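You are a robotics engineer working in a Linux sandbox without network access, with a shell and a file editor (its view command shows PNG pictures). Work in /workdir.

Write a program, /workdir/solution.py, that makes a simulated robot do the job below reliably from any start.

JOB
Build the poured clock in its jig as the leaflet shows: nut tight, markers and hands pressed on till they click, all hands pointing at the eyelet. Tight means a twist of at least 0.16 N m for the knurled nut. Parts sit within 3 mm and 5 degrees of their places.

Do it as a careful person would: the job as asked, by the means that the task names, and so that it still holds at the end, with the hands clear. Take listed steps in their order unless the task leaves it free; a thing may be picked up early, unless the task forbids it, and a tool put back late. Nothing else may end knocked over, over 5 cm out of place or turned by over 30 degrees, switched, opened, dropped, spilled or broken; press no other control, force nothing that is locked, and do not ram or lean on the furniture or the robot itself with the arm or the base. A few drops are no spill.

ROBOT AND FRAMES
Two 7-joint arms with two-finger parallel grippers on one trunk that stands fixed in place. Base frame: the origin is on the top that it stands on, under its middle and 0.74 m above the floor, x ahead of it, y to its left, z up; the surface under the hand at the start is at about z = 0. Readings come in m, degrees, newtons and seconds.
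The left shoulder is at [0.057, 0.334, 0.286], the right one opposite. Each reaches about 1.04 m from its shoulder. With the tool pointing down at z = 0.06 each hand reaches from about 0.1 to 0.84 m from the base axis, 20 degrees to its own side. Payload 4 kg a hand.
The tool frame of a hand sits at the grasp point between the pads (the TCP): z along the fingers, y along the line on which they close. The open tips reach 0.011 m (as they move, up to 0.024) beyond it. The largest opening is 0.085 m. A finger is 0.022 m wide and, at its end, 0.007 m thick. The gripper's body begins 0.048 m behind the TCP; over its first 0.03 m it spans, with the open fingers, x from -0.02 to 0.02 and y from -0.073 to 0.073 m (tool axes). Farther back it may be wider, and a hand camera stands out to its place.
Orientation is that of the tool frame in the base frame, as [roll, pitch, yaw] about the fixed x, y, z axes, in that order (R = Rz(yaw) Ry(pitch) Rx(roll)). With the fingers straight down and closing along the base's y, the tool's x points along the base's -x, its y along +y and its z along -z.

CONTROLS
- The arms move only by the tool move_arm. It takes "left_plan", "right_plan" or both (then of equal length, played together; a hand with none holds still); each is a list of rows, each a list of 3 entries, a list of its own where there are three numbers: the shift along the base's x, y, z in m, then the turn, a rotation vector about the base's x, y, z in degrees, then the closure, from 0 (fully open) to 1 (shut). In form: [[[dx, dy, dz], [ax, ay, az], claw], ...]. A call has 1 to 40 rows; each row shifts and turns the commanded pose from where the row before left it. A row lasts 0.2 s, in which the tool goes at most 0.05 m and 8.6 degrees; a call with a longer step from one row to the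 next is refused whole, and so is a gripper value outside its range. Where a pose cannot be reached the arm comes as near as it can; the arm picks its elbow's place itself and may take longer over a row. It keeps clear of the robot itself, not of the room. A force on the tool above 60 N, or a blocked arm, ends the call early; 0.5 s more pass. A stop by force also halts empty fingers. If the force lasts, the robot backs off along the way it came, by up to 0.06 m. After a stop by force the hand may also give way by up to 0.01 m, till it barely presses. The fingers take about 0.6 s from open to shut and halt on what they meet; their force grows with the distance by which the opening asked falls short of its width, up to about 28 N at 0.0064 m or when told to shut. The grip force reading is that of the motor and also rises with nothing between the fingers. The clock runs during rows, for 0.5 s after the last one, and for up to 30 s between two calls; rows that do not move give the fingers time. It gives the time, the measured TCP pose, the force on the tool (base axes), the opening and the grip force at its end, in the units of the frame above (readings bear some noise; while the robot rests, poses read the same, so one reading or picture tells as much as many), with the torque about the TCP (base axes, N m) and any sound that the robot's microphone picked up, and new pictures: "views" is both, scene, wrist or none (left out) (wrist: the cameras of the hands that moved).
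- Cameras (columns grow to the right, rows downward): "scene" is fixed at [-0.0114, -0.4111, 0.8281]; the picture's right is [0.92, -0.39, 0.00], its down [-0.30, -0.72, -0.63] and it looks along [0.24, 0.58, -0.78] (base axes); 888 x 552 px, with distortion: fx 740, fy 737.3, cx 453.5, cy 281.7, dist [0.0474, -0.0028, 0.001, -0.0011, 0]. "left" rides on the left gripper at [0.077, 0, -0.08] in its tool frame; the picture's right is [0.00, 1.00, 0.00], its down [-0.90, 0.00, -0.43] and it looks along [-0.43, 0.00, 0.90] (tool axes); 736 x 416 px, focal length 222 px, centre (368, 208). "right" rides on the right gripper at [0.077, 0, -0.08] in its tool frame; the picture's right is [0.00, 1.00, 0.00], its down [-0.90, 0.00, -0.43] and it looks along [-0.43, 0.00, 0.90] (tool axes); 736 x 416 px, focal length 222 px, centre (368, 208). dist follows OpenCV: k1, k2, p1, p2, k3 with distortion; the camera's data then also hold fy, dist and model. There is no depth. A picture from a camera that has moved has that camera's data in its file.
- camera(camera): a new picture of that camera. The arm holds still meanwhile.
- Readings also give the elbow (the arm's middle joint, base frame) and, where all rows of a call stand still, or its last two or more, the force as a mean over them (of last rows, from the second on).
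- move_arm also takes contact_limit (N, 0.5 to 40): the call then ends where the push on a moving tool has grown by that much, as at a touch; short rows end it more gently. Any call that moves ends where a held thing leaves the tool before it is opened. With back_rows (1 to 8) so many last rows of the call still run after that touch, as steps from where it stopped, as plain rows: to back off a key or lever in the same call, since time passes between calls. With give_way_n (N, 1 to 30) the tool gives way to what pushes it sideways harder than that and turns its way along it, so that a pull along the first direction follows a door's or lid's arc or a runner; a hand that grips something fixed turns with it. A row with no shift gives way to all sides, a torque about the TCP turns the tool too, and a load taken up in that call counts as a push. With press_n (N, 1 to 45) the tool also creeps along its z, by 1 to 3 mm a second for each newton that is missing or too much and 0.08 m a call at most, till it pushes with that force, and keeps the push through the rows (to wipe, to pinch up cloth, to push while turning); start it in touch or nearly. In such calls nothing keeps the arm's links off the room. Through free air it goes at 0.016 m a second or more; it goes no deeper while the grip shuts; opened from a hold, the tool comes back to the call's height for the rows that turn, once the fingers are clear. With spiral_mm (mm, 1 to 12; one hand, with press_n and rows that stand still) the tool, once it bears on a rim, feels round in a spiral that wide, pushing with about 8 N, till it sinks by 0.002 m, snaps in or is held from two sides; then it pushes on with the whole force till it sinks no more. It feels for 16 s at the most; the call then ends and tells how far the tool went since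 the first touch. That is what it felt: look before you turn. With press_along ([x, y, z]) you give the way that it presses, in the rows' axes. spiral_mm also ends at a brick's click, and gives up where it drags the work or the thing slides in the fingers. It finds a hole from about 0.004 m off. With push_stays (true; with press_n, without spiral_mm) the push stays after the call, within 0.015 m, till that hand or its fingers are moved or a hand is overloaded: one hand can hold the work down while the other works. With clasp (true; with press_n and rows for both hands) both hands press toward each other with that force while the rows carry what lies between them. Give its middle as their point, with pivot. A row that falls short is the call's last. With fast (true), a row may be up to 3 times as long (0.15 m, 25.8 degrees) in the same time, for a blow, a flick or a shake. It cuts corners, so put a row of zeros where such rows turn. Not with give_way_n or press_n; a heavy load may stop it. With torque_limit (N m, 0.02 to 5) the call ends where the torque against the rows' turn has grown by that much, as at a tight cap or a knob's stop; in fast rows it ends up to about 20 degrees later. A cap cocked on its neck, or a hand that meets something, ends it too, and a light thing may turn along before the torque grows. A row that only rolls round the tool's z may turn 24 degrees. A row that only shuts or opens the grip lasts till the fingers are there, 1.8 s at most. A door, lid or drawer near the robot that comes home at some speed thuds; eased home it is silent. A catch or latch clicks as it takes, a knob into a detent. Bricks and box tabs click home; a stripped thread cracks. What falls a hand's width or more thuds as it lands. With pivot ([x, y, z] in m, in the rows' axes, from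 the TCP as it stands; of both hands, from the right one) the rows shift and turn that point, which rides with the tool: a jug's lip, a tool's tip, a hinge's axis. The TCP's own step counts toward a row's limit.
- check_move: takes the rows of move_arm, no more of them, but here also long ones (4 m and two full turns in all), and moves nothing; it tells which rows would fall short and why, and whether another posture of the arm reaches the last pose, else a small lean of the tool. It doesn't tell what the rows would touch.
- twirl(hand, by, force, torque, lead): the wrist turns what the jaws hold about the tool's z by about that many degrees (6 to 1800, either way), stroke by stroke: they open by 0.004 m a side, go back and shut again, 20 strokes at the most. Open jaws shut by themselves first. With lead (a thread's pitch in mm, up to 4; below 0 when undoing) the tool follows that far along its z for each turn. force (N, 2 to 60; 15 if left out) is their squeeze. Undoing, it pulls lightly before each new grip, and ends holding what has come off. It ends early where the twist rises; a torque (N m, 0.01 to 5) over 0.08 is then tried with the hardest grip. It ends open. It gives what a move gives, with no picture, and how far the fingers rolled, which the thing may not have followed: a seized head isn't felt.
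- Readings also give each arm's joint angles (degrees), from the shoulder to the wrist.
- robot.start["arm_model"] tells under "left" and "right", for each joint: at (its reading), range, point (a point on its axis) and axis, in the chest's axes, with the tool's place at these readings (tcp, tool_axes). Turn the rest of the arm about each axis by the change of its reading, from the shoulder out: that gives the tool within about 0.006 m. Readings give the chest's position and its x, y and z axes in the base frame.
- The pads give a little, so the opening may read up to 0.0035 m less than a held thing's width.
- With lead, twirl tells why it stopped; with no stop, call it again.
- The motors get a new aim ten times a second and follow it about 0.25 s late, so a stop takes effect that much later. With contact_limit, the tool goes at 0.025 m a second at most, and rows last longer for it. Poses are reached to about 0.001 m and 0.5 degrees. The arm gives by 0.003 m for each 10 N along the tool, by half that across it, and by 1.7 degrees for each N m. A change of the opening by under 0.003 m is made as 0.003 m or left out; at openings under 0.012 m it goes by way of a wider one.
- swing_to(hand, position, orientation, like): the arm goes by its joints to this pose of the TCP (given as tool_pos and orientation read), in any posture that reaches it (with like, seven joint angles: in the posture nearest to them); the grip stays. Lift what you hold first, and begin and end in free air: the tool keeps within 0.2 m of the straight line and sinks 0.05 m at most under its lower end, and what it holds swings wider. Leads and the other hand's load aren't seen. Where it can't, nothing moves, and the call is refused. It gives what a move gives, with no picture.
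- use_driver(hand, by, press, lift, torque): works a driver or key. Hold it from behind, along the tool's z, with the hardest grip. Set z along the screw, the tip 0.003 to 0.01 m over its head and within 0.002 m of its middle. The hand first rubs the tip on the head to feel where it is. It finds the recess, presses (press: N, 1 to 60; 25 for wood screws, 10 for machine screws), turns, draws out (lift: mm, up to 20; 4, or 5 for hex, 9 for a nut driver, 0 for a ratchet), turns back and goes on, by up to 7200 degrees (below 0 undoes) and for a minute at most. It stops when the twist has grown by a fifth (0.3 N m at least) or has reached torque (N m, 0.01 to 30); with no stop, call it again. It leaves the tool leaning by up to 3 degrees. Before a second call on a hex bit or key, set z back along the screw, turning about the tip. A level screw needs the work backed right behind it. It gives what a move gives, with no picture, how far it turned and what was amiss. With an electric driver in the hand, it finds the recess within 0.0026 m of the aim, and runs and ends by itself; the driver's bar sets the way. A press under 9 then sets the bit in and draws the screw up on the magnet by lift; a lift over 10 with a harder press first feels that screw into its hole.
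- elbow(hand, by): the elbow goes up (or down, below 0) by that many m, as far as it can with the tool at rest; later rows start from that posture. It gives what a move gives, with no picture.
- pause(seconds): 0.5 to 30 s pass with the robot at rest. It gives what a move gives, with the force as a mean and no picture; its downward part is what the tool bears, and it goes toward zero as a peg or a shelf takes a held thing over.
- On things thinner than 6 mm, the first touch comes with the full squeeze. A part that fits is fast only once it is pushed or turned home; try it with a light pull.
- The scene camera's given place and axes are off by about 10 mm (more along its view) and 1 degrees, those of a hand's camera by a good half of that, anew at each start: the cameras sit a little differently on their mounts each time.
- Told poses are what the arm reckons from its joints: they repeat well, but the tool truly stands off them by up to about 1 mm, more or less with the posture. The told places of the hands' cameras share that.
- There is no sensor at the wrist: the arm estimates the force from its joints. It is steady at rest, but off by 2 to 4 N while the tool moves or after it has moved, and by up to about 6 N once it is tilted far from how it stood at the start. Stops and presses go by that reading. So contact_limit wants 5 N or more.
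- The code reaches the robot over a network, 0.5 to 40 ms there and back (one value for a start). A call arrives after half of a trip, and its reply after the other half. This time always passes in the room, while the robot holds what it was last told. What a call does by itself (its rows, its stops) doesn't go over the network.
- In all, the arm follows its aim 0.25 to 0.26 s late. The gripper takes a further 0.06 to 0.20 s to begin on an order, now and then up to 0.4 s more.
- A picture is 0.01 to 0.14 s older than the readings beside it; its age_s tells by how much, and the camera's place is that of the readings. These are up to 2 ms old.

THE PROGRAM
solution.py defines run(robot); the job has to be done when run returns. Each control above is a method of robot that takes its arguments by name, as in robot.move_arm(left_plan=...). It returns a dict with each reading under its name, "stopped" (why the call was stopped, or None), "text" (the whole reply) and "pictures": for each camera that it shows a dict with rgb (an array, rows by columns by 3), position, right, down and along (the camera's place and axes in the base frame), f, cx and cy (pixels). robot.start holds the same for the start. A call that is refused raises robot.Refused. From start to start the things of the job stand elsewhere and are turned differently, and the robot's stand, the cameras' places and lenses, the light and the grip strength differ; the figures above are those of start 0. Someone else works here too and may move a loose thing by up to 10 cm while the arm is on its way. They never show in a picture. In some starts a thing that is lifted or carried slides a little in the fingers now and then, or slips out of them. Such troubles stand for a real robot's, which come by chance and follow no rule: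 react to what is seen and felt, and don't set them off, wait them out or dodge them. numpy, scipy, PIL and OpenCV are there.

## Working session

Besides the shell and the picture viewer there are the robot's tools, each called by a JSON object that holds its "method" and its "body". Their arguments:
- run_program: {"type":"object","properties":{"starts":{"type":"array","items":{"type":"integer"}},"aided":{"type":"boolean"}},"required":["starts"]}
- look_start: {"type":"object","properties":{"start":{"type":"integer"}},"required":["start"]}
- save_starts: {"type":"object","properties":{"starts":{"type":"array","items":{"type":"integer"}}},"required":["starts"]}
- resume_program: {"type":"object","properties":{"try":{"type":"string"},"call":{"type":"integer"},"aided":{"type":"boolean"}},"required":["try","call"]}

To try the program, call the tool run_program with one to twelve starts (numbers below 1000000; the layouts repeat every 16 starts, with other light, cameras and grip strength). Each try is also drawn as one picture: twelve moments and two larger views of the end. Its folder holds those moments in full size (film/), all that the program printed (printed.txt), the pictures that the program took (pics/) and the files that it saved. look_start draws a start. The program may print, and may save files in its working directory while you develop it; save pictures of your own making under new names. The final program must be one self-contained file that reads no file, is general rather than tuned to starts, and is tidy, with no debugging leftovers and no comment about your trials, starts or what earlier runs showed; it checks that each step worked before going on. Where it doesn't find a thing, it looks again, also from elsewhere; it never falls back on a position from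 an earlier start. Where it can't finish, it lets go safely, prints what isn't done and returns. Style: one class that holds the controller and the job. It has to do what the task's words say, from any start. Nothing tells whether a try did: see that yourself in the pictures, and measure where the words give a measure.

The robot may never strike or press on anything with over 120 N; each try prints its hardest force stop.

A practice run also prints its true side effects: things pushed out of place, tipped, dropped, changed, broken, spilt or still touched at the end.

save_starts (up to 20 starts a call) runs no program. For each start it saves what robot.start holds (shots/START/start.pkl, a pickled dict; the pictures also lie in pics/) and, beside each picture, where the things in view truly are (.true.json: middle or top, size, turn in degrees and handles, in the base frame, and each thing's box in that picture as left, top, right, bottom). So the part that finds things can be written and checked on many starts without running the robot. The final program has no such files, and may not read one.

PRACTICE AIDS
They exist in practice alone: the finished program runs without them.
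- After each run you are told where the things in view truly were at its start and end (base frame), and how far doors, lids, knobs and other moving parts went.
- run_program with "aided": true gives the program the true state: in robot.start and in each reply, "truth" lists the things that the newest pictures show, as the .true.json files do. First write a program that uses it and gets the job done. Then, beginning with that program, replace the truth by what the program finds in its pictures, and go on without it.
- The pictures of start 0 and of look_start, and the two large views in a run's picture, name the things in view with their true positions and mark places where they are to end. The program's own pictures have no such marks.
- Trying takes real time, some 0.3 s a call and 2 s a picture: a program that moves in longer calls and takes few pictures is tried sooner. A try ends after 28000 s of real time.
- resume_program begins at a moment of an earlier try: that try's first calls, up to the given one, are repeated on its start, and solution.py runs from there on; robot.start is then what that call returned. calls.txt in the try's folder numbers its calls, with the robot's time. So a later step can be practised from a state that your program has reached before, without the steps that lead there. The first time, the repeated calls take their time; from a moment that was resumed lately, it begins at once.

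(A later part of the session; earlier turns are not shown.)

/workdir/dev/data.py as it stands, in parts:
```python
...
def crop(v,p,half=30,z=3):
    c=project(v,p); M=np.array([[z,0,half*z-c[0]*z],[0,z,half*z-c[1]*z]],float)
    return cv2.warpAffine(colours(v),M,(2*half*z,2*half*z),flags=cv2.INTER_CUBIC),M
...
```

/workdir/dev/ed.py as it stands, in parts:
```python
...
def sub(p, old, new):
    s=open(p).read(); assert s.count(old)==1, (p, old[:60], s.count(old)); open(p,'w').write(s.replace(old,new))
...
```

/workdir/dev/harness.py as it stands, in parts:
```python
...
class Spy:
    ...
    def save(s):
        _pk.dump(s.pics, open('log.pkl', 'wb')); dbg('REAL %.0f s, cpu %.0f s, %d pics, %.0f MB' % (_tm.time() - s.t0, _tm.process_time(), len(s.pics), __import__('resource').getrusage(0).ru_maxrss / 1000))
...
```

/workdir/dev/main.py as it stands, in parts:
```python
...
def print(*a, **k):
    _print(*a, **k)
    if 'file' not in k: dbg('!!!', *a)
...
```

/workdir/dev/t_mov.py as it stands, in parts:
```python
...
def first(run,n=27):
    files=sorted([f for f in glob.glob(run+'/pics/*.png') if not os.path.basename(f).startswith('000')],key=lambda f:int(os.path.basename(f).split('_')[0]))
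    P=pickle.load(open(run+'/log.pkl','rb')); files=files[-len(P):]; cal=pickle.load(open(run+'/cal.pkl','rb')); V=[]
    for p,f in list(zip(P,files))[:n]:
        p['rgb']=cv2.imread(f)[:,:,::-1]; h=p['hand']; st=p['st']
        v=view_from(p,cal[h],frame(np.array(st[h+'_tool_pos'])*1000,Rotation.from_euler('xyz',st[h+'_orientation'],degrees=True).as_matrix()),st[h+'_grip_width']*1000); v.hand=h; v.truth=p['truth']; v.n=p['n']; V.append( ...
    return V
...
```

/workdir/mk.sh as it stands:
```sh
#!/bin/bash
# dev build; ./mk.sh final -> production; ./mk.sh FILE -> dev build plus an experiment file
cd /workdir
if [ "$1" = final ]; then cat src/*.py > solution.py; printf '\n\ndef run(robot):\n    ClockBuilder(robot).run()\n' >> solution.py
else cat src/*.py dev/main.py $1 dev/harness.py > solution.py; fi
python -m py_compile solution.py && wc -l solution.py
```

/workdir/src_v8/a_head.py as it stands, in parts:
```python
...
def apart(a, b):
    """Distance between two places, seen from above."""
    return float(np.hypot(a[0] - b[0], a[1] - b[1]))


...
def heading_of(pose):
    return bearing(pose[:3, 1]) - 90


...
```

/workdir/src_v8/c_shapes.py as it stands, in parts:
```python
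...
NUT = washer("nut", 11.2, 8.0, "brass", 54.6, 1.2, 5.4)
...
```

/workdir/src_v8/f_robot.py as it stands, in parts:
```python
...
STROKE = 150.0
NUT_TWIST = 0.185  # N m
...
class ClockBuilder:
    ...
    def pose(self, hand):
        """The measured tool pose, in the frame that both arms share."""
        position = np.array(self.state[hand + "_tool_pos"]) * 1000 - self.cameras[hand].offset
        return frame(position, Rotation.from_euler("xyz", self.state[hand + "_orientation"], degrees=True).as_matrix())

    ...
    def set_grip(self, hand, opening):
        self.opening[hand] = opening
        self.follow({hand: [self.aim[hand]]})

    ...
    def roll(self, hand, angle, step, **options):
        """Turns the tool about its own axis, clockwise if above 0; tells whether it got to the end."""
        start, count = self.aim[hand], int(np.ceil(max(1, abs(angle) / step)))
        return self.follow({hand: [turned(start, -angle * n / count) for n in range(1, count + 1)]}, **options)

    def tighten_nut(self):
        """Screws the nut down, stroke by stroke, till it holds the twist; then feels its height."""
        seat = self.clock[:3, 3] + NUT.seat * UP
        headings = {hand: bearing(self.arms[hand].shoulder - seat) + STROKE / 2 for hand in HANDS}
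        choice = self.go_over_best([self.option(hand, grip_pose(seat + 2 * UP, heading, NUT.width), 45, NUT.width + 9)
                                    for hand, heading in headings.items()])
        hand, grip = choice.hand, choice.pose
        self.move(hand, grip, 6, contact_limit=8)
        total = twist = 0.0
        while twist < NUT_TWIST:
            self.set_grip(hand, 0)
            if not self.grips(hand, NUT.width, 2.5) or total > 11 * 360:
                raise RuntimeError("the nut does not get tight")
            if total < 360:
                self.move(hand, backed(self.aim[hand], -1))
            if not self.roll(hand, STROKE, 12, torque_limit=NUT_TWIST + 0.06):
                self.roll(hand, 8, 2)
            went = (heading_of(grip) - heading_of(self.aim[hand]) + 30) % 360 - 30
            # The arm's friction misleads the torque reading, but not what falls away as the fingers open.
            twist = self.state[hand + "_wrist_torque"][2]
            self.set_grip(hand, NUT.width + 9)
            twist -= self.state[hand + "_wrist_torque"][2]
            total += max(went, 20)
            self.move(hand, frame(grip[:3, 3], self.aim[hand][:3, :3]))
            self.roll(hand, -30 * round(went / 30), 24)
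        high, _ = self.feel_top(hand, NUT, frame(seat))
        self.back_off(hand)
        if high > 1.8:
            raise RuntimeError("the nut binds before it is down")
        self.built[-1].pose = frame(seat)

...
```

{"method": "resume_program", "body": {"try": "052_start1015", "call": 251, "aided": true}}

```text
start 1015: the program ran to its end; ended at 436 s after 30 calls; force stops 0; side effects: clock nut is still touched; picture: runs/053_start1015/film.png
truly, at the start (base frame, m): clock movement middle [0.506, 0.306, 0.027], turned -66.0 degrees; poured clock face middle [0.245, 0.224, 0.048], turned -86.0 degrees; rubber washer middle [0.454, -0.163, 0.018], turned -88.0 degrees; steel washer middle [0.456, -0.215, 0.017], turned -88.0 degrees; large hour marker middle [0.211, -0.131, 0.008], turned -90.0 degrees; small hour marker middle [0.164, -0.074, 0.008], turned -75.0 degrees; small hour marker middle [0.318, -0.219, 0.016], turned -90.0 degrees; large hour marker middle [0.242, -0.257, 0.016], turned -90.0 degrees; small hour marker middle [0.379, -0.093, 0.008], turned -173.0 degrees; small hour marker middle [0.242, -0.181, 0.016], turned -90.0 degrees; large hour marker middle [0.28, -0.219, 0.016], turned -90.0 degrees; small hour marker middle [0.318, -0.257, 0.016], turned -90.0 degrees; small hour marker middle [0.306, -0.095, 0.008], turned 7.0 degrees; large hour marker middle [0.35, -0.161, 0.008], turned 87.0 degrees; small hour marker middle [0.242, -0.219, 0.016], turned -90.0 degrees; knurled nut middle [0.458, -0.267, 0.02], turned -88.0 degrees
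truly, at the end (base frame, m): clock movement middle [0.315, 0.001, 0.055], turned -90.0 degrees; poured clock face middle [0.315, 0.001, 0.05], turned -91.0 degrees; rubber washer middle [0.315, 0.001, 0.045], turned -58.0 degrees; steel washer middle [0.315, 0.001, 0.054], turned -88.0 degrees; large hour marker middle [0.211, -0.131, 0.008], turned -90.0 degrees; small hour marker middle [0.164, -0.074, 0.008], turned -75.0 degrees; small hour marker middle [0.318, -0.219, 0.016], turned -90.0 degrees; large hour marker middle [0.242, -0.257, 0.016], turned -90.0 degrees; small hour marker middle [0.379, -0.093, 0.008], turned -173.0 degrees; small hour marker middle [0.242, -0.181, 0.016], turned -90.0 degrees; large hour marker middle [0.28, -0.219, 0.016], turned -90.0 degrees; small hour marker middle [0.318, -0.257, 0.016], turned -90.0 degrees; small hour marker middle [0.179, -0.04, 0.008], turned 7.0 degrees; large hour marker middle [0.35, -0.161, 0.008], turned 87.0 degrees; small hour marker middle [0.242, -0.219, 0.016], turned -90.0 degrees; small hour marker middle [0.104, -0.174, 0.008], turned -56.0 degrees
] w 0.0225 q [9.4, 77.5, -94.2, 108.1, 76.5, 90.1, 9.3] None
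rolled right [0.3164 0.0008 0.0798] [-179.8    0.4   36.8] F [1.2, -2.6, 0.1] T [0.11, 0.13, 0.01] w 0.0232 q [8.9, 68.8, -84.8, 108.0, 70.7, 78.9, -77.1] stopped in row 9 (right hand): the torque grew by the amount asked; the commanded pose is now the measured one
more right [0.3162 0.001  0.0798] [-179.8    0.4   29.4] F [1.8, -1.1, -0.5] T [0.02, 0.08, 0.23] w 0.0232 q [8.9, 68.2, -84.1, 108.0, 70.3, 78.0, -84.4] None
open right [0.3162 0.001  0.0798] [-179.8    0.4   29.1] F [1.3, -1.3, -0.6] T [0.03, 0.1, 0.03] w 0.0325 q [8.9, 68.1, -84.0, 108.0, 70.2, 77.9, -84.6] None
   went 97.9 twist 0.2 [('knurled nut', None)]
closed right [0.316  0.0004 0.0801] [-179.5    0.3  119.1] F [-1.3, -2.3, 1.0] T [-0.05, 0.19, -0.07] w 0.0232 q [9.5, 77.8, -94.5, 107.9, 76.6, 90.7, 1.2] None
rolled right [0.3149 0.0009 0.0801] [-179.3    0.3  114.7] F [-1.5, -1.2, 0.5] T [0.11, 0.12, -0.16] w 0.0232 q [9.7, 77.2, -93.8, 107.6, 76.0, 90.0, -2.9] stopped in row 2 (right hand): the torque grew by the amount asked; the commanded pose is now the measured one
more right [0.3155 0.0011 0.08  ] [-179.3    0.3  107.3] F [0.2, -2.5, 1.9] T [0.41, -0.18, 0.18] w 0.0227 q [9.4, 76.3, -92.8, 107.6, 75.4, 88.7, -9.8] None
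open right [0.3155 0.0011 0.08  ] [-179.3    0.3  107.3] F [0.6, -2.5, 1.8] T [0.41, -0.18, 0.14] w 0.0333 q [9.4, 76.3, -92.8, 107.6, 75.4, 88.7, -9.8] None
   went 11.799999999999997 twist 0.03999999999999998 [('knurled nut', None)]
closed right [0.3155 0.0011 0.0801] [-179.3    0.3  107.3] F [0.6, -2.6, 2.0] T [0.41, -0.17, 0.14] w 0.0227 q [9.4, 76.3, -92.8, 107.6, 75.4, 88.7, -9.8] None
rolled right [ 3.154e-01 -3.000e-04  7.970e-02] [-179.5    0.5    6.4] F [-1.9, -2.1, 0.9] T [-0.04, -0.17, -0.16] w 0.0232 q [8.6, 66.4, -82.3, 108.5, 69.1, 75.3, -106.5] stopped in row 11 (right hand): the torque grew by the amount asked; the commanded pose is now the measured one
more right [3.159e-01 1.000e-04 7.970e-02] [-179.6    0.6   -1.2] F [1.5, -2.7, 1.0] T [0.23, 0.23, 0.18] w 0.0232 q [8.7, 65.2, -80.9, 108.4, 68.1, 73.8, -113.3] None
open right [3.159e-01 2.000e-04 7.970e-02] [-179.6    0.6   -1.8] F [1.6, -1.8, 1.0] T [0.2, 0.22, -0.08] w 0.0325 q [8.8, 65.1, -80.8, 108.4, 68.1, 73.7, -113.8] None
   went 108.5 twist 0.26 [('knurled nut', None)]
closed right [0.3159 0.     0.0801] [-179.3    0.2  118.4] F [0.7, -0.2, 1.3] T [-0.12, 0.03, 0.15] w 0.0232 q [9.6, 78.3, -95.0, 107.7, 76.7, 91.4, 0.4] None
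```

```bash
cd /workdir && cat runs/053_start1015/printed.txt | cut -c1-230
```

```text
start right [0.3157 0.0007 0.0804] [-179.8    0.   127.4] F [0.1, -3.8, 0.5] T [0.06, 0.27, 0.17] w 0.0227 q [9.0, 73.4, -90.0, 108.2, 74.1, 84.9, 10.9] None
rolled right [0.3157 0.0008 0.0801] [179.8   0.3 -22.9] F [-1.2, -3.5, 1.1] T [0.04, -0.04, 0.21] w 0.0227 q [11.5, 56.1, -69.6, 108.2, 60.0, 63.3, -129.0] None
open right [0.3162 0.0012 0.0802] [179.8   0.4 -22.5] F [0.3, -1.3, 0.0] T [0.07, 0.07, 0.08] w 0.0328 q [11.5, 56.1, -69.6, 108.0, 60.0, 63.4, -128.5] None
   went 150.3 twist 0.13 [('knurled nut', None)]
closed right [0.3155 0.0007 0.0805] [-179.7    0.   127.6] F [-2.4, -0.7, 0.6] T [-0.03, -0.08, 0.24] w 0.0227 q [9.2, 74.4, -91.0, 108.1, 74.6, 86.2, 10.8] None
rolled right [3.16e-01 3.00e-04 8.01e-02] [180.    0.3 -22.7] F [-0.5, -2.6, 2.4] T [-0.08, 0.02, 0.01] w 0.0227 q [10.8, 57.7, -71.9, 108.3, 61.9, 65.2, -130.2] None
open right [0.3165 0.0013 0.0799] [180.    0.3 -22.7] F [0.0, -1.3, -0.2] T [0.12, -0.07, 0.13] w 0.0328 q [10.9, 57.8, -71.8, 108.1, 61.9, 65.2, -130.2] None
   went 150.29999999999998 twist -0.12000000000000001 [('knurled nut', None)]
closed right [0.3157 0.0006 0.0799] [-179.6    0.   127.7] F [-2.2, -1.8, 0.3] T [0.06, 0.01, 0.2] w 0.0227 q [9.2, 75.6, -92.1, 108.0, 75.3, 87.6, 10.5] None
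rolled right [0.316  0.0004 0.0795] [179.9   0.4 -22.9] F [0.1, -3.3, 1.9] T [-0.1, 0.24, 0.12] w 0.0227 q [10.4, 59.2, -73.7, 108.3, 63.2, 66.9, -131.4] None
open right [0.3166 0.0013 0.0798] [179.9   0.3 -22.6] F [0.3, -0.6, 1.2] T [-0.1, 0.14, -0.04] w 0.0328 q [10.5, 59.2, -73.6, 108.1, 63.2, 66.9, -131.1] None
   went 150.6 twist 0.16 [('knurled nut', None)]
closed right [0.3159 0.0008 0.0804] [-179.7    0.   127.6] F [-0.5, -2.0, 0.5] T [0.02, 0.09, 0.1] w 0.0227 q [9.3, 76.5, -93.2, 108.1, 75.9, 88.8, 10.0] None
rolled right [0.316  0.0005 0.0801] [179.9   0.2 -22.7] F [-0.7, -2.7, 1.4] T [0.16, 0.01, 0.16] w 0.0225 q [10.1, 60.8, -75.7, 108.2, 64.7, 69.0, -132.4] None
open right [0.3163 0.0009 0.0801] [179.8   0.2 -22.7] F [0.1, -0.5, 1.1] T [0.08, -0.09, 0.28] w 0.0328 q [10.2, 60.8, -75.6, 108.1, 64.6, 69.0, -132.4] None
   went 150.29999999999998 twist -0.12000000000000002 [('knurled nut', None)]
closed right [0.3156 0.0008 0.08  ] [-1.797e+02 -1.000e-01  1.273e+02] F [-2.0, -2.1, -0.3] T [-0.13, 0.01, 0.09] w 0.0225 q [9.4, 77.5, -94.2, 108.1, 76.5, 90.1, 9.3] None
rolled right [0.3164 0.0008 0.0798] [-179.8    0.4   36.8] F [1.2, -2.6, 0.1] T [0.11, 0.13, 0.01] w 0.0232 q [8.9, 68.8, -84.8, 108.0, 70.7, 78.9, -77.1] stopped in row 9 (right hand): the torque grew by the amount asked; the com
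more right [0.3162 0.001  0.0798] [-179.8    0.4   29.4] F [1.8, -1.1, -0.5] T [0.02, 0.08, 0.23] w 0.0232 q [8.9, 68.2, -84.1, 108.0, 70.3, 78.0, -84.4] None
open right [0.3162 0.001  0.0798] [-179.8    0.4   29.1] F [1.3, -1.3, -0.6] T [0.03, 0.1, 0.03] w 0.0325 q [8.9, 68.1, -84.0, 108.0, 70.2, 77.9, -84.6] None
   went 97.9 twist 0.2 [('knurled nut', None)]
closed right [0.316  0.0004 0.0801] [-179.5    0.3  119.1] F [-1.3, -2.3, 1.0] T [-0.05, 0.19, -0.07] w 0.0232 q [9.5, 77.8, -94.5, 107.9, 76.6, 90.7, 1.2] None
rolled right [0.3149 0.0009 0.0801] [-179.3    0.3  114.7] F [-1.5, -1.2, 0.5] T [0.11, 0.12, -0.16] w 0.0232 q [9.7, 77.2, -93.8, 107.6, 76.0, 90.0, -2.9] stopped in row 2 (right hand): the torque grew by the amount asked; the co
more right [0.3155 0.0011 0.08  ] [-179.3    0.3  107.3] F [0.2, -2.5, 1.9] T [0.41, -0.18, 0.18] w 0.0227 q [9.4, 76.3, -92.8, 107.6, 75.4, 88.7, -9.8] None
open right [0.3155 0.0011 0.08  ] [-179.3    0.3  107.3] F [0.6, -2.5, 1.8] T [0.41, -0.18, 0.14] w 0.0333 q [9.4, 76.3, -92.8, 107.6, 75.4, 88.7, -9.8] None
   went 11.799999999999997 twist 0.03999999999999998 [('knurled nut', None)]
closed right [0.3155 0.0011 0.0801] [-179.3    0.3  107.3] F [0.6, -2.6, 2.0] T [0.41, -0.17, 0.14] w 0.0227 q [9.4, 76.3, -92.8, 107.6, 75.4, 88.7, -9.8] None
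rolled right [ 3.154e-01 -3.000e-04  7.970e-02] [-179.5    0.5    6.4] F [-1.9, -2.1, 0.9] T [-0.04, -0.17, -0.16] w 0.0232 q [8.6, 66.4, -82.3, 108.5, 69.1, 75.3, -106.5] stopped in row 11 (right hand): the torque grew by the amo
more right [3.159e-01 1.000e-04 7.970e-02] [-179.6    0.6   -1.2] F [1.5, -2.7, 1.0] T [0.23, 0.23, 0.18] w 0.0232 q [8.7, 65.2, -80.9, 108.4, 68.1, 73.8, -113.3] None
open right [3.159e-01 2.000e-04 7.970e-02] [-179.6    0.6   -1.8] F [1.6, -1.8, 1.0] T [0.2, 0.22, -0.08] w 0.0325 q [8.8, 65.1, -80.8, 108.4, 68.1, 73.7, -113.8] None
   went 108.5 twist 0.26 [('knurled nut', None)]
closed right [0.3159 0.     0.0801] [-179.3    0.2  118.4] F [0.7, -0.2, 1.3] T [-0.12, 0.03, 0.15] w 0.0232 q [9.6, 78.3, -95.0, 107.7, 76.7, 91.4, 0.4] None
```

```bash
cd /workdir && ./mk.sh final; grep -l -i "twirl" dev/*.py; grep -l "tighten" dev/*.py
```

```text
1667 solution.py
dev/e6.py
dev/e7.py
dev/e9.py
dev/sol_031.py
dev/t_smoke.py
```

```bash
cd /workdir && cat mk.sh; cat lg.py; ls dev; cat sto.py
```

```text
#!/bin/bash
# dev build; ./mk.sh final -> production; ./mk.sh FILE -> dev build plus an experiment file
cd /workdir
if [ "$1" = final ]; then cat src/*.py > solution.py; printf '\n\ndef run(robot):\n    ClockBuilder(robot).run()\n' >> solution.py
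else cat src/*.py dev/main.py $1 dev/harness.py > solution.py; fi
python -m py_compile solution.py && wc -l solution.py
#!/usr/bin/env python
"""lg.py RUN FROM TO [-q]: log lines between call numbers; lg.py RUN : steps and mishaps"""
import sys,re,glob
r=sys.argv[1]; d=glob.glob('/workdir/runs/%s*'%r.replace('_','_start') if 'start' not in r else '/workdir/runs/'+r)
d=sorted(d,key=len)[0]
L=open(d+'/dbg.txt').read().split('\n'); n=0
a,b=(int(sys.argv[2]),int(sys.argv[3])) if len(sys.argv)>3 else (None,None)
for l in L:
    m=re.match(r'#(\d+)',l)
    if m: n=int(m.group(1))
    if a is None:
        if l.startswith('!!!') or l.startswith(('REAL','Trace')) or 'Error' in l: print(n,l[:130])
        elif l.startswith('===='): print(l[10:].replace('after call','@'),end=' | ')
    elif a<=n<=b:
        if '-q' not in sys.argv: l=re.sub(r' q\[[^]]*\]','',l)
        if '-s' in sys.argv and m: continue
        l=re.sub(r'stopped in row (\d+) \((\w)\w+ hand\): ',r'STOP\1\2 ',l).replace('the force on the tool changed by as much as','F').replace('np.float64','').replace('move_ ','').replace("'contact_limit'",'cl')
        print(re.sub(r' +',' ',l)[:190])
ba.py
ba0.pkl
base0.py
base1.py
data.py
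drops_movement.pkl
e.py
e1.py
e2.py
e3.py
e4.py
e5.py
e6.py
e7.py
e8.py
e9.py
ed.py
harness.py
hd25.py
m1.py
m2.py
m3.py
main.py
matches.pkl
mkdrops.py
sheet.py
sol_031.py
survey0.py
survey1.py
t.py
t1.py
t2.py
t_cal.py
t_clut.py
t_cradle.py
t_drop.py
t_face.py
t_facez.py
t_free.py
t_geo.py
t_grey.py
t_held.py
t_inv.py
t_map.py
t_mark.py
t_mov.py
t_nat.py
t_parts.py
t_ped.py
t_pin.py
t_seat.py
t_show.py
t_slip.py
t_smoke.py
t_spots.py
t_trough.py
t_true.py
t_tum.py
t_tum2.py
t_tum3.py
vis.py
x1.py
x2.py
x20.py
x21.py
x22.py
x23.py
x24.py
x25.py
x26.py
x27.py
x28.py
x29.py
x30.py
#!/usr/bin/env python
import sys,re
run,a=sys.argv[1],sys.argv[2]; n=int(sys.argv[3]) if len(sys.argv)>3 else 30
L=open('/workdir/runs/%s_start%s/dbg.txt'%tuple(run.split('_'))).read().split('\n')
i=[k for k,l in enumerate(L) if l.startswith('==== step') and a in l][0]; out=[]; over=''
for l in L[i+1:]:
    if l.startswith('===='): break
    l=re.sub(r'\s+',' ',l).replace('[ ','[').replace(' washer','').replace('np.float64','').replace('array','')
    if '* over' in l and re.search('mount|move|pinch|pass',l): over=l[7:]
    elif '* confirm' in l: out.append('  over'+over+' -> '+('None' if '-> None' in l else 'ok'))
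    elif re.search(r'\* (seek|DROP|picked|is_seated)',l): out.append(re.sub(r' yaw[-\d.]+','',l[3:]))
    elif l.startswith('!!!'): out.append('   !'+l[17:60])
    elif 'the force on' in l and l.startswith('#'): out.append('    stop '+' '.join(l.split(' ')[:7]).replace('move_ ',''))
print('\n'.join(out[:n]))
```

```bash
cd /workdir && cat dev/harness.py | head -80; cat dev/main.py | head -120; d=$(ls -d runs/036_start* | head -1); awk '/==== step.*tightening/{f=1} /==== step.*marker/{f=0} f' $d/dbg.txt | tail -22 | cut -c1-250
```

```text
# ======== DEV HARNESS
import pickle as _pk, time as _tm, traceback as _tb
np.set_printoptions(precision=1, suppress=True, linewidth=200)
_F = open('dbg.txt', 'w')
def dbg(*a): print(*a, file=_F, flush=True)
class Spy:
    def __init__(s, robot):
        s.r = robot; s.start = robot.start; s.Refused = robot.Refused; s.n = 0; s.st = robot.start; s.pics = []; s.truth = robot.start.get('truth'); s.t0 = _tm.time()
    def __getattr__(s, name):
        def call(**kw):
            s.n += 1
            try: r = getattr(s.r, name)(**kw)
            except s.Refused as e:
                dbg('#%d' % s.n, name, 'REFUSED', str(e)[:200]); raise
            if 'time' in r: s.st = r
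            if r.get('truth'): s.truth = r['truth']
            if name == 'camera':
                h = kw['camera']; p = {k: v for k, v in r['pictures'][h].items() if k != 'rgb'}
                p.update(n=s.n, hand=h, truth=r.get('truth'), st={k: v for k, v in s.st.items() if k not in ('pictures', 'text', 'truth', 'arm_model')})
                s.pics.append(p); dbg('#%d cam %s' % (s.n, h[0]))
            elif name == 'check_move':
                if 'every row' not in r['text']: dbg('#%d check' % s.n, r['text'][:230].replace('\n', ' | '))
            else:
                hs = [h for h in HANDS if h + '_plan' in kw or kw.get('hand') == h]
                ex = [l[:110] for l in r['text'].split('\n') if not l.startswith(('time', 'left', 'right', 'chest'))]
                opt = {k: v for k, v in kw.items() if not k.endswith('_plan') and k not in ('hand', 'position', 'orientation', 'like')}
                dbg('#%d t%.0f' % (s.n, r['time']), name[:5], *['%s %s %s w%.1f F%s q%s' % (h[0], np.array(r[h + '_tool_pos']) * 1000, np.round(r[h + '_orientation']).astype(int), r[h + '_grip_width'] * 1000, np.array(r[h + '_ft_force']), np.round(r[h + '_joint angles']).astype(int)) for h in hs], opt or '', ex or '')
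            return r
        return call
    def save(s):
        _pk.dump(s.pics, open('log.pkl', 'wb')); dbg('REAL %.0f s, cpu %.0f s, %d pics, %.0f MB' % (_tm.time() - s.t0, _tm.process_time(), len(s.pics), __import__('resource').getrusage(0).ru_maxrss / 1000))
def run(robot):
    spy = Spy(robot)
    try: dev_main(spy)
    except Exception:
        dbg(_tb.format_exc()); print(_tb.format_exc()[-600:])
    spy.save()

def _wrap(name, after):
    f = getattr(ClockBuilder, name)
    def g(self, *a, **k):
        r = f(self, *a, **k)
        try: after(self, r, *a, **k)
        except Exception: dbg('WRAPERR', _tb.format_exc()[-300:])
        return r
    setattr(ClockBuilder, name, g)
def _desc(t):
    return '%s %s ax%s yaw%.1f q%.2f' % (t.part.name, place_of(t), np.round(t.pose[:3, 2], 1), bearing(t.pose[:3, 0]), getattr(t, 'quality', 0))
def _true(self, t):
    T = [u for u in self.robot.truth or [] if t.part.name.split()[0] in u['name']]
    if not T: return ''
    u = min(T, key=lambda u: apart(np.array(u['centre']) * 1000, place_of(t)))
    return 'TRUE %s tilt%s yaw%s' % (np.array(u['centre']) * 1000, u['tilt'], u['yaw'])
_wrap('take_stock', lambda s, r, v: [dbg('  * jig', _desc(s.jig), 'leaflet %.0f' % s.leaflet, {h: (c.offset, c.mount[:3, 3]) for h, c in s.cameras.items()})] + [dbg('  * stock', _desc(t)) for t in s.loose])
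_wrap('confirm', lambda s, r, t, v: dbg('  * confirm', _desc(t), '->', r and (place_of(r) - place_of(t), round(r.quality, 2)), _true(s, t)))
_wrap('load_seen', lambda s, r, h, v: dbg('  * held', r.part.name, 'd', (np.linalg.inv(s.pose(h)) @ r.pose)[:3, 3] - s.load[h].grip[:3, 3], 'dyaw %.1f q%.2f' % (wrap(bearing(r.pose[:3, 0]) - bearing((s.pose(h) @ s.load[h].grip)[:3, 0])), r.quality), 'at', apply(r.pose, UP * r.part.top / 2), _true(s, r)))
_wrap('feel_down', lambda s, r, h, g, *a: dbg('  * short %.1f' % r, a, s.clicked))
_wrap('go_over_best', lambda s, r, o, **k: dbg('  * over', r.hand, getattr(r, 'use', ''), r.pose[:3, 3], 'h%.0f lean%.0f cost%.1f' % (heading_of(r.pose), np.degrees(np.arccos(-r.pose[2, 2] * 0.999999)), r.cost)))
_wrap('seek', lambda s, r, *a: dbg('  * seek', _desc(r), _true(s, r)))
_wrap('feel_top', lambda s, r, h, p, q: dbg('  * top', p.name, '%.1f' % r[0]))
_wrap('line_up', lambda s, r, *a: dbg('  * lineup shift', (r[:3, 3] - s.aim[a[0]][:3, 3])[:2], 'meas-aim', s.pose(a[0])[:3, 3] - s.aim[a[0]][:3, 3]))
_wrap('pick', lambda s, r, t, *a: dbg('  * picked', t.part.name, r.use, 'w%.1f force %.1f' % (s.width(r.hand), s.state[r.hand + '_gripper_force'])))
_lu = {}
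_wrap('line_up', lambda s, r, *a: _lu.update(goal=r))
_wrap('push', lambda s, r, h, g, f: dbg('  * push', h, f, s.clicked, 'base', s.pose(h)[:3, 3] - (_lu['goal'] if s.load[h] else g)[:3, 3]))
_ident = identify
def identify(views, part, *a, **k):
    r = _ident(views, part, *a, **k)
    if part.kind in ('face', 'jig') and r.quality > 0.25: dbg('  * ident', _desc(r), 'tilt %.1f' % np.degrees(np.arccos(min(1, r.pose[2, 2]))))
    return r
_refine = refine
def refine(views, part, pose, *a, **k):
    r = _refine(views, part, pose, *a, **k)
    if k.get('wide') and part is FACE: dbg('  * wide', _desc(r), 'moved', r.pose[:3, 3] - pose[:3, 3])
    return r
_print = print
def print(*a, **k):
    _print(*a, **k)
    if 'file' not in k: dbg('!!!', *a)
def dev_main(robot):
    import os
    if os.path.exists('/workdir/dev/resume.txt'):
        src, n = [l.split() for l in open('/workdir/dev/resume.txt') if l.split()[0].split('_')[1] == os.getcwd().split('_')[-1]][0]
        d = _pk.load(open('/workdir/runs/%s/state%s.pkl' % (src, n), 'rb'))
        parts = {(p.name, len(p.solids)): p for p in globals().values() if isinstance(p, SimpleNamespace) and hasattr(p, 'solids')}
        b = ClockBuilder.__new__(ClockBuilder); b.__dict__.update(d); b.robot = robot; b.mishaps = (RuntimeError, ValueError, robot.Refused)
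        for t in b.loose + b.built + [b.jig, b.anchor]: t.part = parts[t.part.name, len(t.part.solids)]
        first = int(n)
    else:
        b = ClockBuilder(robot); first = 0
    steps = b.steps()[first:]
    last = int(os.environ.get('LAST', open('/workdir/dev/last.txt').read() if os.path.exists('/workdir/dev/last.txt') else 99))
    def marked(i, name, f):
        def g(*a):
            if g.fresh:
                g.fresh = False
                dbg('==== step %d %s after call %d t=%.0f' % (i, name, robot.n, robot.st.get('time', 0)))
                if i:
                    for t in b.loose + b.built + [b.jig, b.anchor]:
                        for v in getattr(t, 'views', []): v.maps = {}
                    if i in (1, 2, 3, 4, 5, 6, 7, 8, 12, 20): _pk.dump({k: v for k, v in b.__dict__.items() if k not in ('robot', 'steps', 'mishaps')}, open('state%d.pkl' % i, 'wb'))
            return f(*a)
        g.fresh = True
        return g
    b.steps = lambda: [(s[0], marked(i + first, s[0], s[1]), *s[2:]) for i, s in enumerate(steps) if i + first <= last]
    b.run()
    _pk.dump(b.cameras, open('cal.pkl', 'wb'))

_tum = tumbled
def tumbled(views, part, tint, place):
    r = _tum(views, part, tint, place)
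    dbg('  * tumbled', place, '->', _desc(r), 'fit %.2f' % r.fit)
    return r
#299 t486 move_ l [266.   49.3  80.2] [-180    0  -15] w23.1 F[-1.3 -2.3 -0.2] q[105  66  94 124 -67  80  33]  
#300 t488 move_ l [266.   49.3  80.2] [-180    0  -15] w31.1 F[-1.5 -2.1 -0.4] q[105  66  94 124 -67  80  34]  
#301 t489 move_ l [266.   49.3  80.2] [-180    0  -15] w31.1 F[-1.5 -2.1 -0.4] q[105  66  94 124 -67  80  34]  
#302 t490 move_ l [266.1  49.2  80.4] [-180    0   15] w31.1 F[ 0.6 -1.7  1.7] q[104  70  97 124 -69  85   5]  
#303 t491 move_ l [266.1  49.4  80.5] [-180    0   15] w23.1 F[ 0.  -0.6  2.6] q[104  70  97 124 -69  85   5]  
#304 t492 move_ l [265.3  49.1  80.3] [-180    1   -9] w23.1 F[-1.2 -0.6  0.4] q[104  67  95 124 -67  81  27] {'torque_limit': 0.245} ['stopped in row 4 (left hand): the torque grew by the amount asked; the commanded pose is now the measured one']
#305 t493 move_ l [266.1  49.5  80. ] [-180    1  -16] w23.1 F[-1.4 -1.1  1.6] q[104  66  93 124 -67  80  34]  
#306 t494 move_ l [266.2  49.6  80. ] [-180    1  -17] w31.1 F[-1.  -0.3  0.9] q[104  66  93 124 -67  79  35]  
#307 t495 move_ l [266.2  49.6  79.9] [-180    1  -17] w31.1 F[-1.  -0.3  1. ] q[104  66  93 124 -67  79  35]  
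#308 t496 move_ l [265.9  50.   80.4] [-180    0   13] w31.1 F[-0.1 -1.5 -0.3] q[104  70  97 124 -68  85   7]  
#309 t497 move_ l [265.8  49.8  80.5] [-180    0   13] w23.1 F[-0.2 -2.6  0.1] q[104  70  97 124 -68  85   7]  
#310 t498 move_ l [265.6  49.4  80.4] [-180    1    9] w22.7 F[-0.9 -1.7  0.8] q[104  69  96 124 -68  84  10] {'torque_limit': 0.245} ['stopped in row 2 (left hand): the torque grew by the amount asked; the commanded pose is now the measured one']
#311 t499 move_ l [266.1  49.8  80.4] [-180    1    2] w22.7 F[ 1.3 -1.9  0. ] q[104  68  95 124 -68  82  17]  
#312 t500 move_ l [266.1  49.8  80.3] [-180    1    1] w31.8 F[ 0.8 -1.7  0. ] q[104  68  95 124 -68  82  18]  
#313 t501 move_ l [266.1  49.8  80.4] [-180    1    1] w31.8 F[ 0.9 -1.7  0. ] q[104  68  95 124 -68  82  18]  
#314 t502 move_ l [265.6  49.7  80.5] [-180    0   32] w31.8 F[ 1.3 -0.8  1.1] q[104  70  98 124 -69  85 -11]  
#315 t503 move_ l [265.2  50.   98.5] [-180    0   31] w31.8 F[-0.3 -0.8  1.1] q[106  65  98 124 -65  82 -13]  
#316 t504 move_ l [265.3  50.1  98.5] [-180    0   31] w14.7 F[-0.5 -0.9  1.2] q[106  65  98 124 -65  82 -13]  
#317 t506 move_ l [265.8  49.5  86.9] [-180    0   31] w14.7 F[-0.6 -1.2  1. ] q[105  66  96 124 -67  81 -13] {'contact_limit': 6.0} ['stopped in row 6 (left hand): the force on the tool changed by as much as was asked; the commanded pose now li']
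  * short 0.5 () False
  * top nut 0.5
#318 t508 move_ l [265.2  49.3 147.7] [180   0  31] w14.7 F[ 0.9 -2.7  0.3] q[109  48  91 120 -51  71 -26]  
```

```bash
cd /workdir; grep -h "\* top nut" runs/0[34]*/dbg.txt | awk '{print $4}' | sort -n | tr '\n' ' '; echo; ls runs/052_start1013/pics | tail -6; python - <<'EOF'
from PIL import Image
import glob
ims=[]
for s in range(1010,1020):
    f=sorted(glob.glob(f'/workdir/runs/052_start{s}/film/*.png'))[-1]
    im=Image.open(f); print(f, im.size)
EOF
```

```text
-2.5 -2.5 -2.4 -2.4 -2.3 -2.2 -1.9 -1.9 -1.8 -1.8 -1.6 -1.5 -1.5 -0.4 -0.3 -0.3 -0.2 -0.1 -0.1 -0.1 -0.1 -0.1 -0.0 -0.0 -0.0 -0.0 -0.0 -0.0 -0.0 -0.0 -0.0 0.1 0.1 0.1 0.1 0.2 0.2 0.2 0.2 0.2 0.3 0.3 0.3 0.4 0.5 0.9 4.9 
593_left.json
593_left.png
650_left.json
650_left.png
658_left.json
658_left.png
/workdir/runs/052_start1010/film/11_906s.png (640, 400)
/workdir/runs/052_start1011/film/11_851s.png (640, 400)
/workdir/runs/052_start1012/film/11_853s.png (640, 400)
/workdir/runs/052_start1013/film/11_917s.png (640, 400)
/workdir/runs/052_start1014/film/11_1031s.png (640, 400)
/workdir/runs/052_start1015/film/11_1529s.png (640, 400)
/workdir/runs/052_start1016/film/11_1211s.png (640, 400)
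/workdir/runs/052_start1017/film/11_830s.png (640, 400)
/workdir/runs/052_start1018/film/11_1125s.png (640, 400)
/workdir/runs/052_start1019/film/11_952s.png (640, 400)
```

```bash
cd /workdir && grep -H "\* top nut" runs/0[34]*/dbg.txt | sed 's#runs/##; s#/dbg.txt: *\* top nut##; s/_start/_/' | tr '\n' ';'; echo; grep -n "NUT =\|NUT=" -A3 src/c_shapes.py; grep -n "straddle" src/*.py | head; python - <<'EOF'
from PIL import Image
import glob
W=Image.new('RGB',(5*400,2*300))
for i,s in enumerate(range(1010,1020)):
    f=sorted(glob.glob(f'/workdir/runs/052_start{s}/film/*.png'))[-1]
    im=Image.open(f).convert('RGB').crop((290,200,450,320)).resize((400,300),Image.LANCZOS)
    W.paste(im,(i%5*400,i//5*300))
W.save('/tmp/ends.png')
EOF
```

```text
031_39 -0.1;031_42 -0.0;031_44 0.2;031_45 0.3;031_46 0.1;031_48 0.2;031_49 0.2;031_51 0.1;032_51 0.2;036_47 0.5;036_50 -0.0;036_52 0.4;036_53 0.2;036_54 0.3;036_55 -0.0;036_56 -0.0;036_57 -0.1;036_58 -0.0;036_60 -0.1;043_82 -0.0;043_83 -0.3;043_84 -0.0;043_85 -0.4;043_86 -0.1;043_87 0.1;043_88 0.9;043_89 -1.8;043_90 -0.0;043_91 -1.5;049_1003 0.3;049_1004 -1.6;049_1004 -2.4;049_1004 -2.5;049_1004 -1.8;049_1004 -2.5;049_1004 -2.3;049_1005 -0.1;049_1006 -2.2;049_1007 -0.0;049_1008 4.9;049_1008 -0.2;049_1009 0.1;049_92 -2.4;049_92 -1.5;049_92 -1.9;049_92 -1.9;049_93 -0.3;
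132:NUT = washer("nut", 11.2, 8.0, "brass", 54.6, 1.2, 5.4)
133-LARGE = marker("large marker", 7.7, 3.3, "brass", raised(circle(6, count=8), 7))
134-SMALL = marker("small marker", 6.0, 2.5, "white", np.outer((6, 10, 14), UP))
135-HOUR_HAND = clock_hand("hour hand", 8.1, 3.5, 5.8, 4.6, 50.0, "black", 65.0)
src/c_shapes.py:80:                    landing=seat + thread, tips=tips, straddle=15.0)
src/c_shapes.py:86:                    rests=(0.0, TRAY_TOP - 5), seat=48.0, tips=7.5, straddle=0.0)
src/c_shapes.py:96:                    tips=0.5, straddle=2 * bore + 2.5 if bore else 0.0)
src/c_shapes.py:125:                    rests=(0.0,), seat=POCKET_FLOOR, landing=POCKET_FLOOR, tips=8.0, straddle=24.0)
src/f_robot.py:581:        top = grip_pose(apply(pose, UP * part.top), heading_of(self.aim[hand]), part.straddle)
src/f_robot.py:583:        self.set_grip(hand, part.straddle)
```

View /tmp/ends.png

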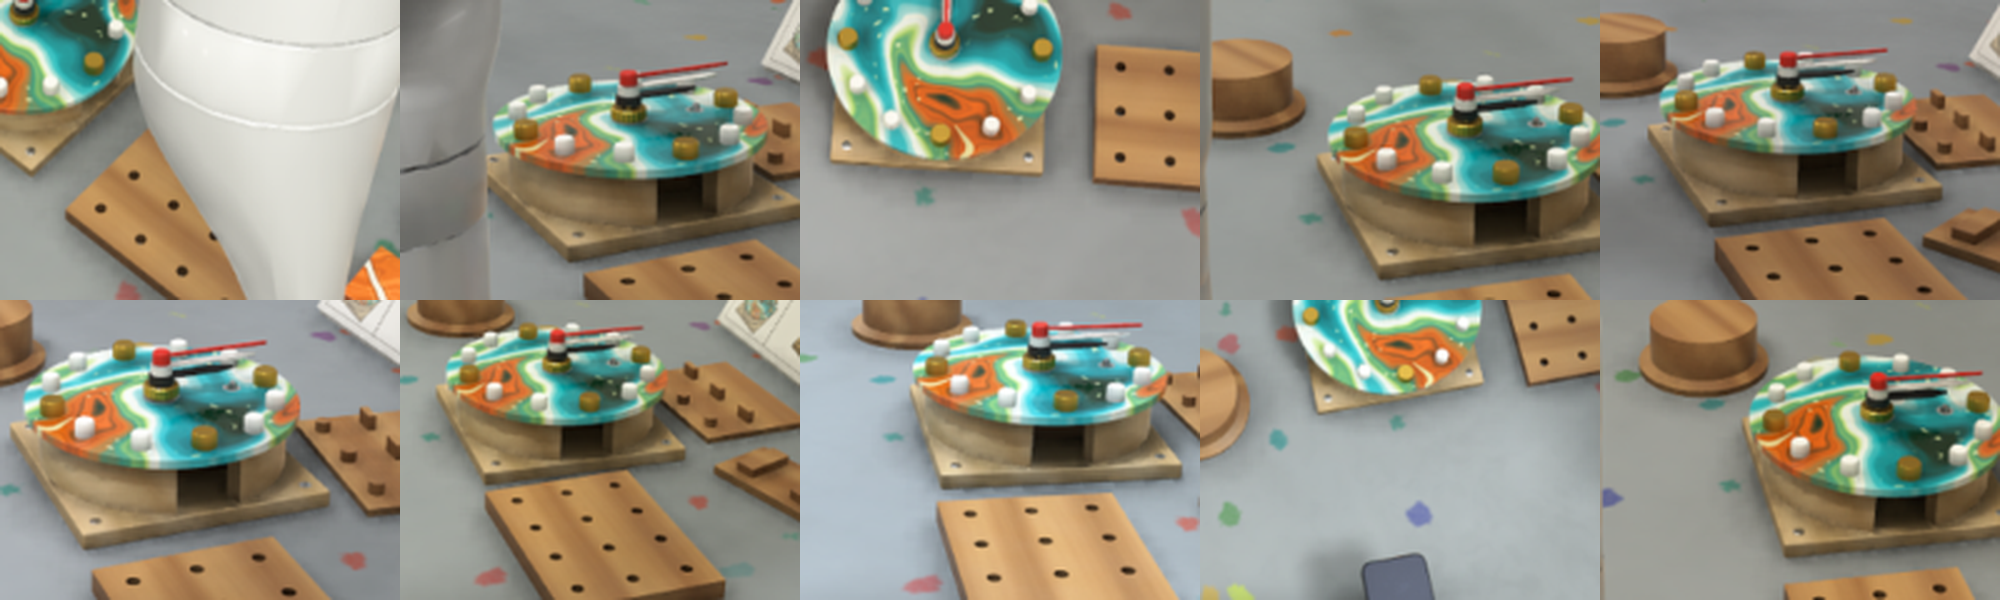

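```bash
cd /workdir && cat dev/ed.py && python - <<'EOF'
import sys; sys.path.insert(0,'dev')
from ed import *
sub(F,'''        total = twist = 0.0
        while twist < NUT_TWIST:
''','''        total, held = 0.0, 0
        while held < 2:
''')
sub(F,'''            if not self.roll(hand, STROKE, 12, torque_limit=NUT_TWIST + 0.06):
                self.roll(hand, 8, 2)
            went = (heading_of(grip) - heading_of(self.aim[hand]) + 30) % 360 - 30
            # The arm's friction misleads the torque reading, but not what falls away as the fingers open.
            twist = self.state[hand + "_wrist_torque"][2]
            self.set_grip(hand, NUT.width + 9)
            twist -= self.state[hand + "_wrist_torque"][2]
            total += max(went, 20)
''','''            self.roll(hand, STROKE, 12, torque_limit=NUT_TWIST + 0.06)
            held += self.twist_held(hand) >= NUT_TWIST
            went = (heading_of(grip) - heading_of(self.aim[hand]) + 30) % 360 - 30
            total += max(went, 20)
''')
sub(F,'''    def tighten_nut(self):
        """Screws the nut down, stroke by stroke, till it holds the twist; then feels its height."""
''','''    def twist_held(self, hand):
        """Turns the nut a little further and lets go; returns the twist that falls away. The arm's friction spoils
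        that reading if the tool shifts meanwhile, so any sideways strain is taken off first."""
        self.aim[hand] = self.pose(hand)
        self.roll(hand, 8, 2)
        place, gripping = self.pose(hand)[:3, 3], np.array(self.state[hand + "_wrist_torque"])
        self.set_grip(hand, NUT.width + 9)
        fallen = gripping - self.state[hand + "_wrist_torque"]
        return fallen[2] if apart(place, self.pose(hand)[:3, 3]) < 0.35 and np.hypot(*fallen[:2]) < 0.08 else 0.0

    def tighten_nut(self):
        """Screws the nut down, stroke by stroke, till it has twice held the twist; then feels its height."""
''')
sub(F,"if high > 1.8:","if high > 1.3:")
EOF
./mk.sh final; cat dev/t_mov.py | head -40; cat dev/data.py | head -40; sed -n 1,60p runs/052_start1010/calls.txt | awk '{printf "%s:%s ", $1,substr($4,1,3)}'; ls runs/052_start1010/pics | head -60 | tr '\n' ' '
```

```text
A,B,C,D,E,F=['/workdir/src/'+n for n in ('a_head.py','b_camera.py','c_shapes.py','d_find.py','e_grasps.py','f_robot.py')]
def sub(p, old, new):
    s=open(p).read(); assert s.count(old)==1, (p, old[:60], s.count(old)); open(p,'w').write(s.replace(old,new))
def cut(p, a, b, new):
    """replace from marker a up to (not including) marker b; b None = end"""
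    s=open(p).read(); assert s.count(a)==1,(a,s.count(a)); i=s.index(a); j=len(s) if b is None else s.index(b,i+1); open(p,'w').write(s[:i]+new+s[j:])
1673 solution.py
exec(open('/workdir/dev/data.py').read())
def first(run,n=27):
    files=sorted([f for f in glob.glob(run+'/pics/*.png') if not os.path.basename(f).startswith('000')],key=lambda f:int(os.path.basename(f).split('_')[0]))
    P=pickle.load(open(run+'/log.pkl','rb')); files=files[-len(P):]; cal=pickle.load(open(run+'/cal.pkl','rb')); V=[]
    for p,f in list(zip(P,files))[:n]:
        p['rgb']=cv2.imread(f)[:,:,::-1]; h=p['hand']; st=p['st']
        v=view_from(p,cal[h],frame(np.array(st[h+'_tool_pos'])*1000,Rotation.from_euler('xyz',st[h+'_orientation'],degrees=True).as_matrix()),st[h+'_grip_width']*1000); v.hand=h; v.truth=p['truth']; v.n=p['n']; V.append(v)
    return V
if __name__=='__main__':
    V=first('/workdir/runs/049_start1000'); t=np.array([489,139,0.])
    L=likely_places(V,MOVEMENT.cue,0,BENCH_LOW,(537,560),31)
    print([(round(s,2),p[:2]) for s,p in L[:14]])
    print('true',[(i,round(s,2),p[:2]) for i,(s,p) in enumerate(L) if apart(p,t)<15])
    near=best_views(V,t+16*UP,3); f=identify(near,MOVEMENT,resting_poses(MOVEMENT,[0],t)); print(f.fit,f.quality,place_of(f))
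    tile([crop(v,t+20*UP,50,3)[0] for v in best_views(V,t+16*UP,6)],3)
import pickle,glob,os,sys,time
for f in sorted(glob.glob('/workdir/src/*.py')): exec(compile(open(f).read(),f,'exec'))
np.set_printoptions(precision=2,suppress=True,linewidth=170)
RUNS=sorted(glob.glob('/workdir/runs/019_*'))
def raw(run):
    V=[]
    files=sorted([f for f in glob.glob(run+'/pics/*.png') if not os.path.basename(f).startswith('000')],key=lambda f:int(os.path.basename(f).split('_')[0]))
    P=pickle.load(open(run+'/log.pkl','rb')); files=files[-len(P):]
    for p,f in zip(P,files):
        p['rgb']=cv2.imread(f)[:,:,::-1]
        h=p['hand']; st=p['st']; v=view_from(p,SimpleNamespace(mount=np.eye(4),offset=np.zeros(3),grey=np.full(3,128.)),frame(np.array(st[h+'_tool_pos'])*1000,Rotation.from_euler('xyz',st[h+'_orientation'],degrees=True).as_matrix()),st[h+'_grip_width']*1000); v.hand=p['hand']; v.truth=p['truth']; v.st=p['st']; v.n=p['n']; V.append(v)
    return V
def truths(V):
    T=[]
    for v in V:
        for t in v.truth or []:
            c=np.array(t['centre'])*1000
            if not any(u['name']==t['name'] and np.linalg.norm(u['c']-c)<4 for u in T): T.append(dict(t,c=c))
    return T
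def tile(ims,cols,out='/workdir/v/a.png'):
    ims=[np.clip(i,0,255).astype(np.uint8) for i in ims]
    ims=[np.dstack([i]*3) if i.ndim==2 else i[:,:,::-1] for i in ims]
    while len(ims)%cols: ims.append(0*ims[0])
    cv2.imwrite(out,np.vstack([np.hstack(ims[i:i+cols]) for i in range(0,len(ims),cols)]))
def load(run):
    V=raw(run); cal=pickle.load(open(run+'/cal.pkl','rb'))
    for v in V:
        corrected(v,cal[v.hand])
    L=[v for v in V if v.hand=='left']; R=[v for v in V if v.hand=='right']
    return SimpleNamespace(all=V,survey=L[:9]+R[:10],close=L[9:]+R[10:],truth=truths(V),name=run[-3:],cal=cal)
def crop(v,p,half=30,z=3):
    c=project(v,p); M=np.array([[z,0,half*z-c[0]*z],[0,z,half*z-c[1]*z]],float)
    return cv2.warpAffine(colours(v),M,(2*half*z,2*half*z),flags=cv2.INTER_CUBIC),M
def tcp(v): return np.array(v.st[v.hand+'_tool_pos'])*1000
if os.path.exists('/workdir/v/a.png'): os.remove('/workdir/v/a.png')

def draw(v,f,half=30,z=3,col=(255,0,255)):
    im,M=crop(v,f.place+UP*f.part.top/2,half,z); im=np.clip(im,0,255).astype(np.uint8)
    for u in projected_edges(v,f.part,f.pose)[1]@M[:,:2].T+M[:,2]: cv2.circle(im,tuple(np.round(u*16).astype(int)),12,col,-1,cv2.LINE_AA,4)
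    return im
1:che 2:mov 3:che 4:mov 5:cam 6:che 7:mov 8:cam 9:che 10:mov 11:cam 12:che 13:mov 14:cam 15:che 16:mov 17:cam 18:che 19:mov 20:cam 21:che 22:mov 23:cam 24:che 25:mov 26:cam 27:che 28:mov 29:cam 30:che 31:mov 32:cam 33:mov 34:che 35:mov 36:cam 37:che 38:mov 39:cam 40:che 41:mov 42:cam 43:che 44:mov 45:cam 46:che 47:mov 48:cam 49:che 50:mov 51:cam 52:che 53:mov 54:cam 55:che 56:mov 57:cam 58:che 59:mov 60:cam 000_left.json 000_left.png 000_right.json 000_right.png 000_scene.json 000_scene.png 006_right.json 006_right.png 009_right.json 009_right.png 013_right.json 013_right.png 016_right.json 016_right.png 020_right.json 020_right.png 023_right.json 023_right.png 027_right.json 027_right.png 030_right.json 030_right.png 033_right.json 033_right.png 037_right.json 037_right.png 043_right.json 043_right.png 046_right.json 046_right.png 050_right.json 050_right.png 053_right.json 053_right.png 057_right.json 057_right.png 060_right.json 060_right.png 063_right.json 063_right.png 067_right.json 067_right.png 070_right.json 070_right.png 073_right.json 073_right.png 077_right.json 077_right.png 081_right.json 081_right.png 084_right.json 084_right.png 088_right.json 088_right.png 096_left.json 096_left.png 099_left.json 099_left.png 102_left.json 102_left.png 
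```

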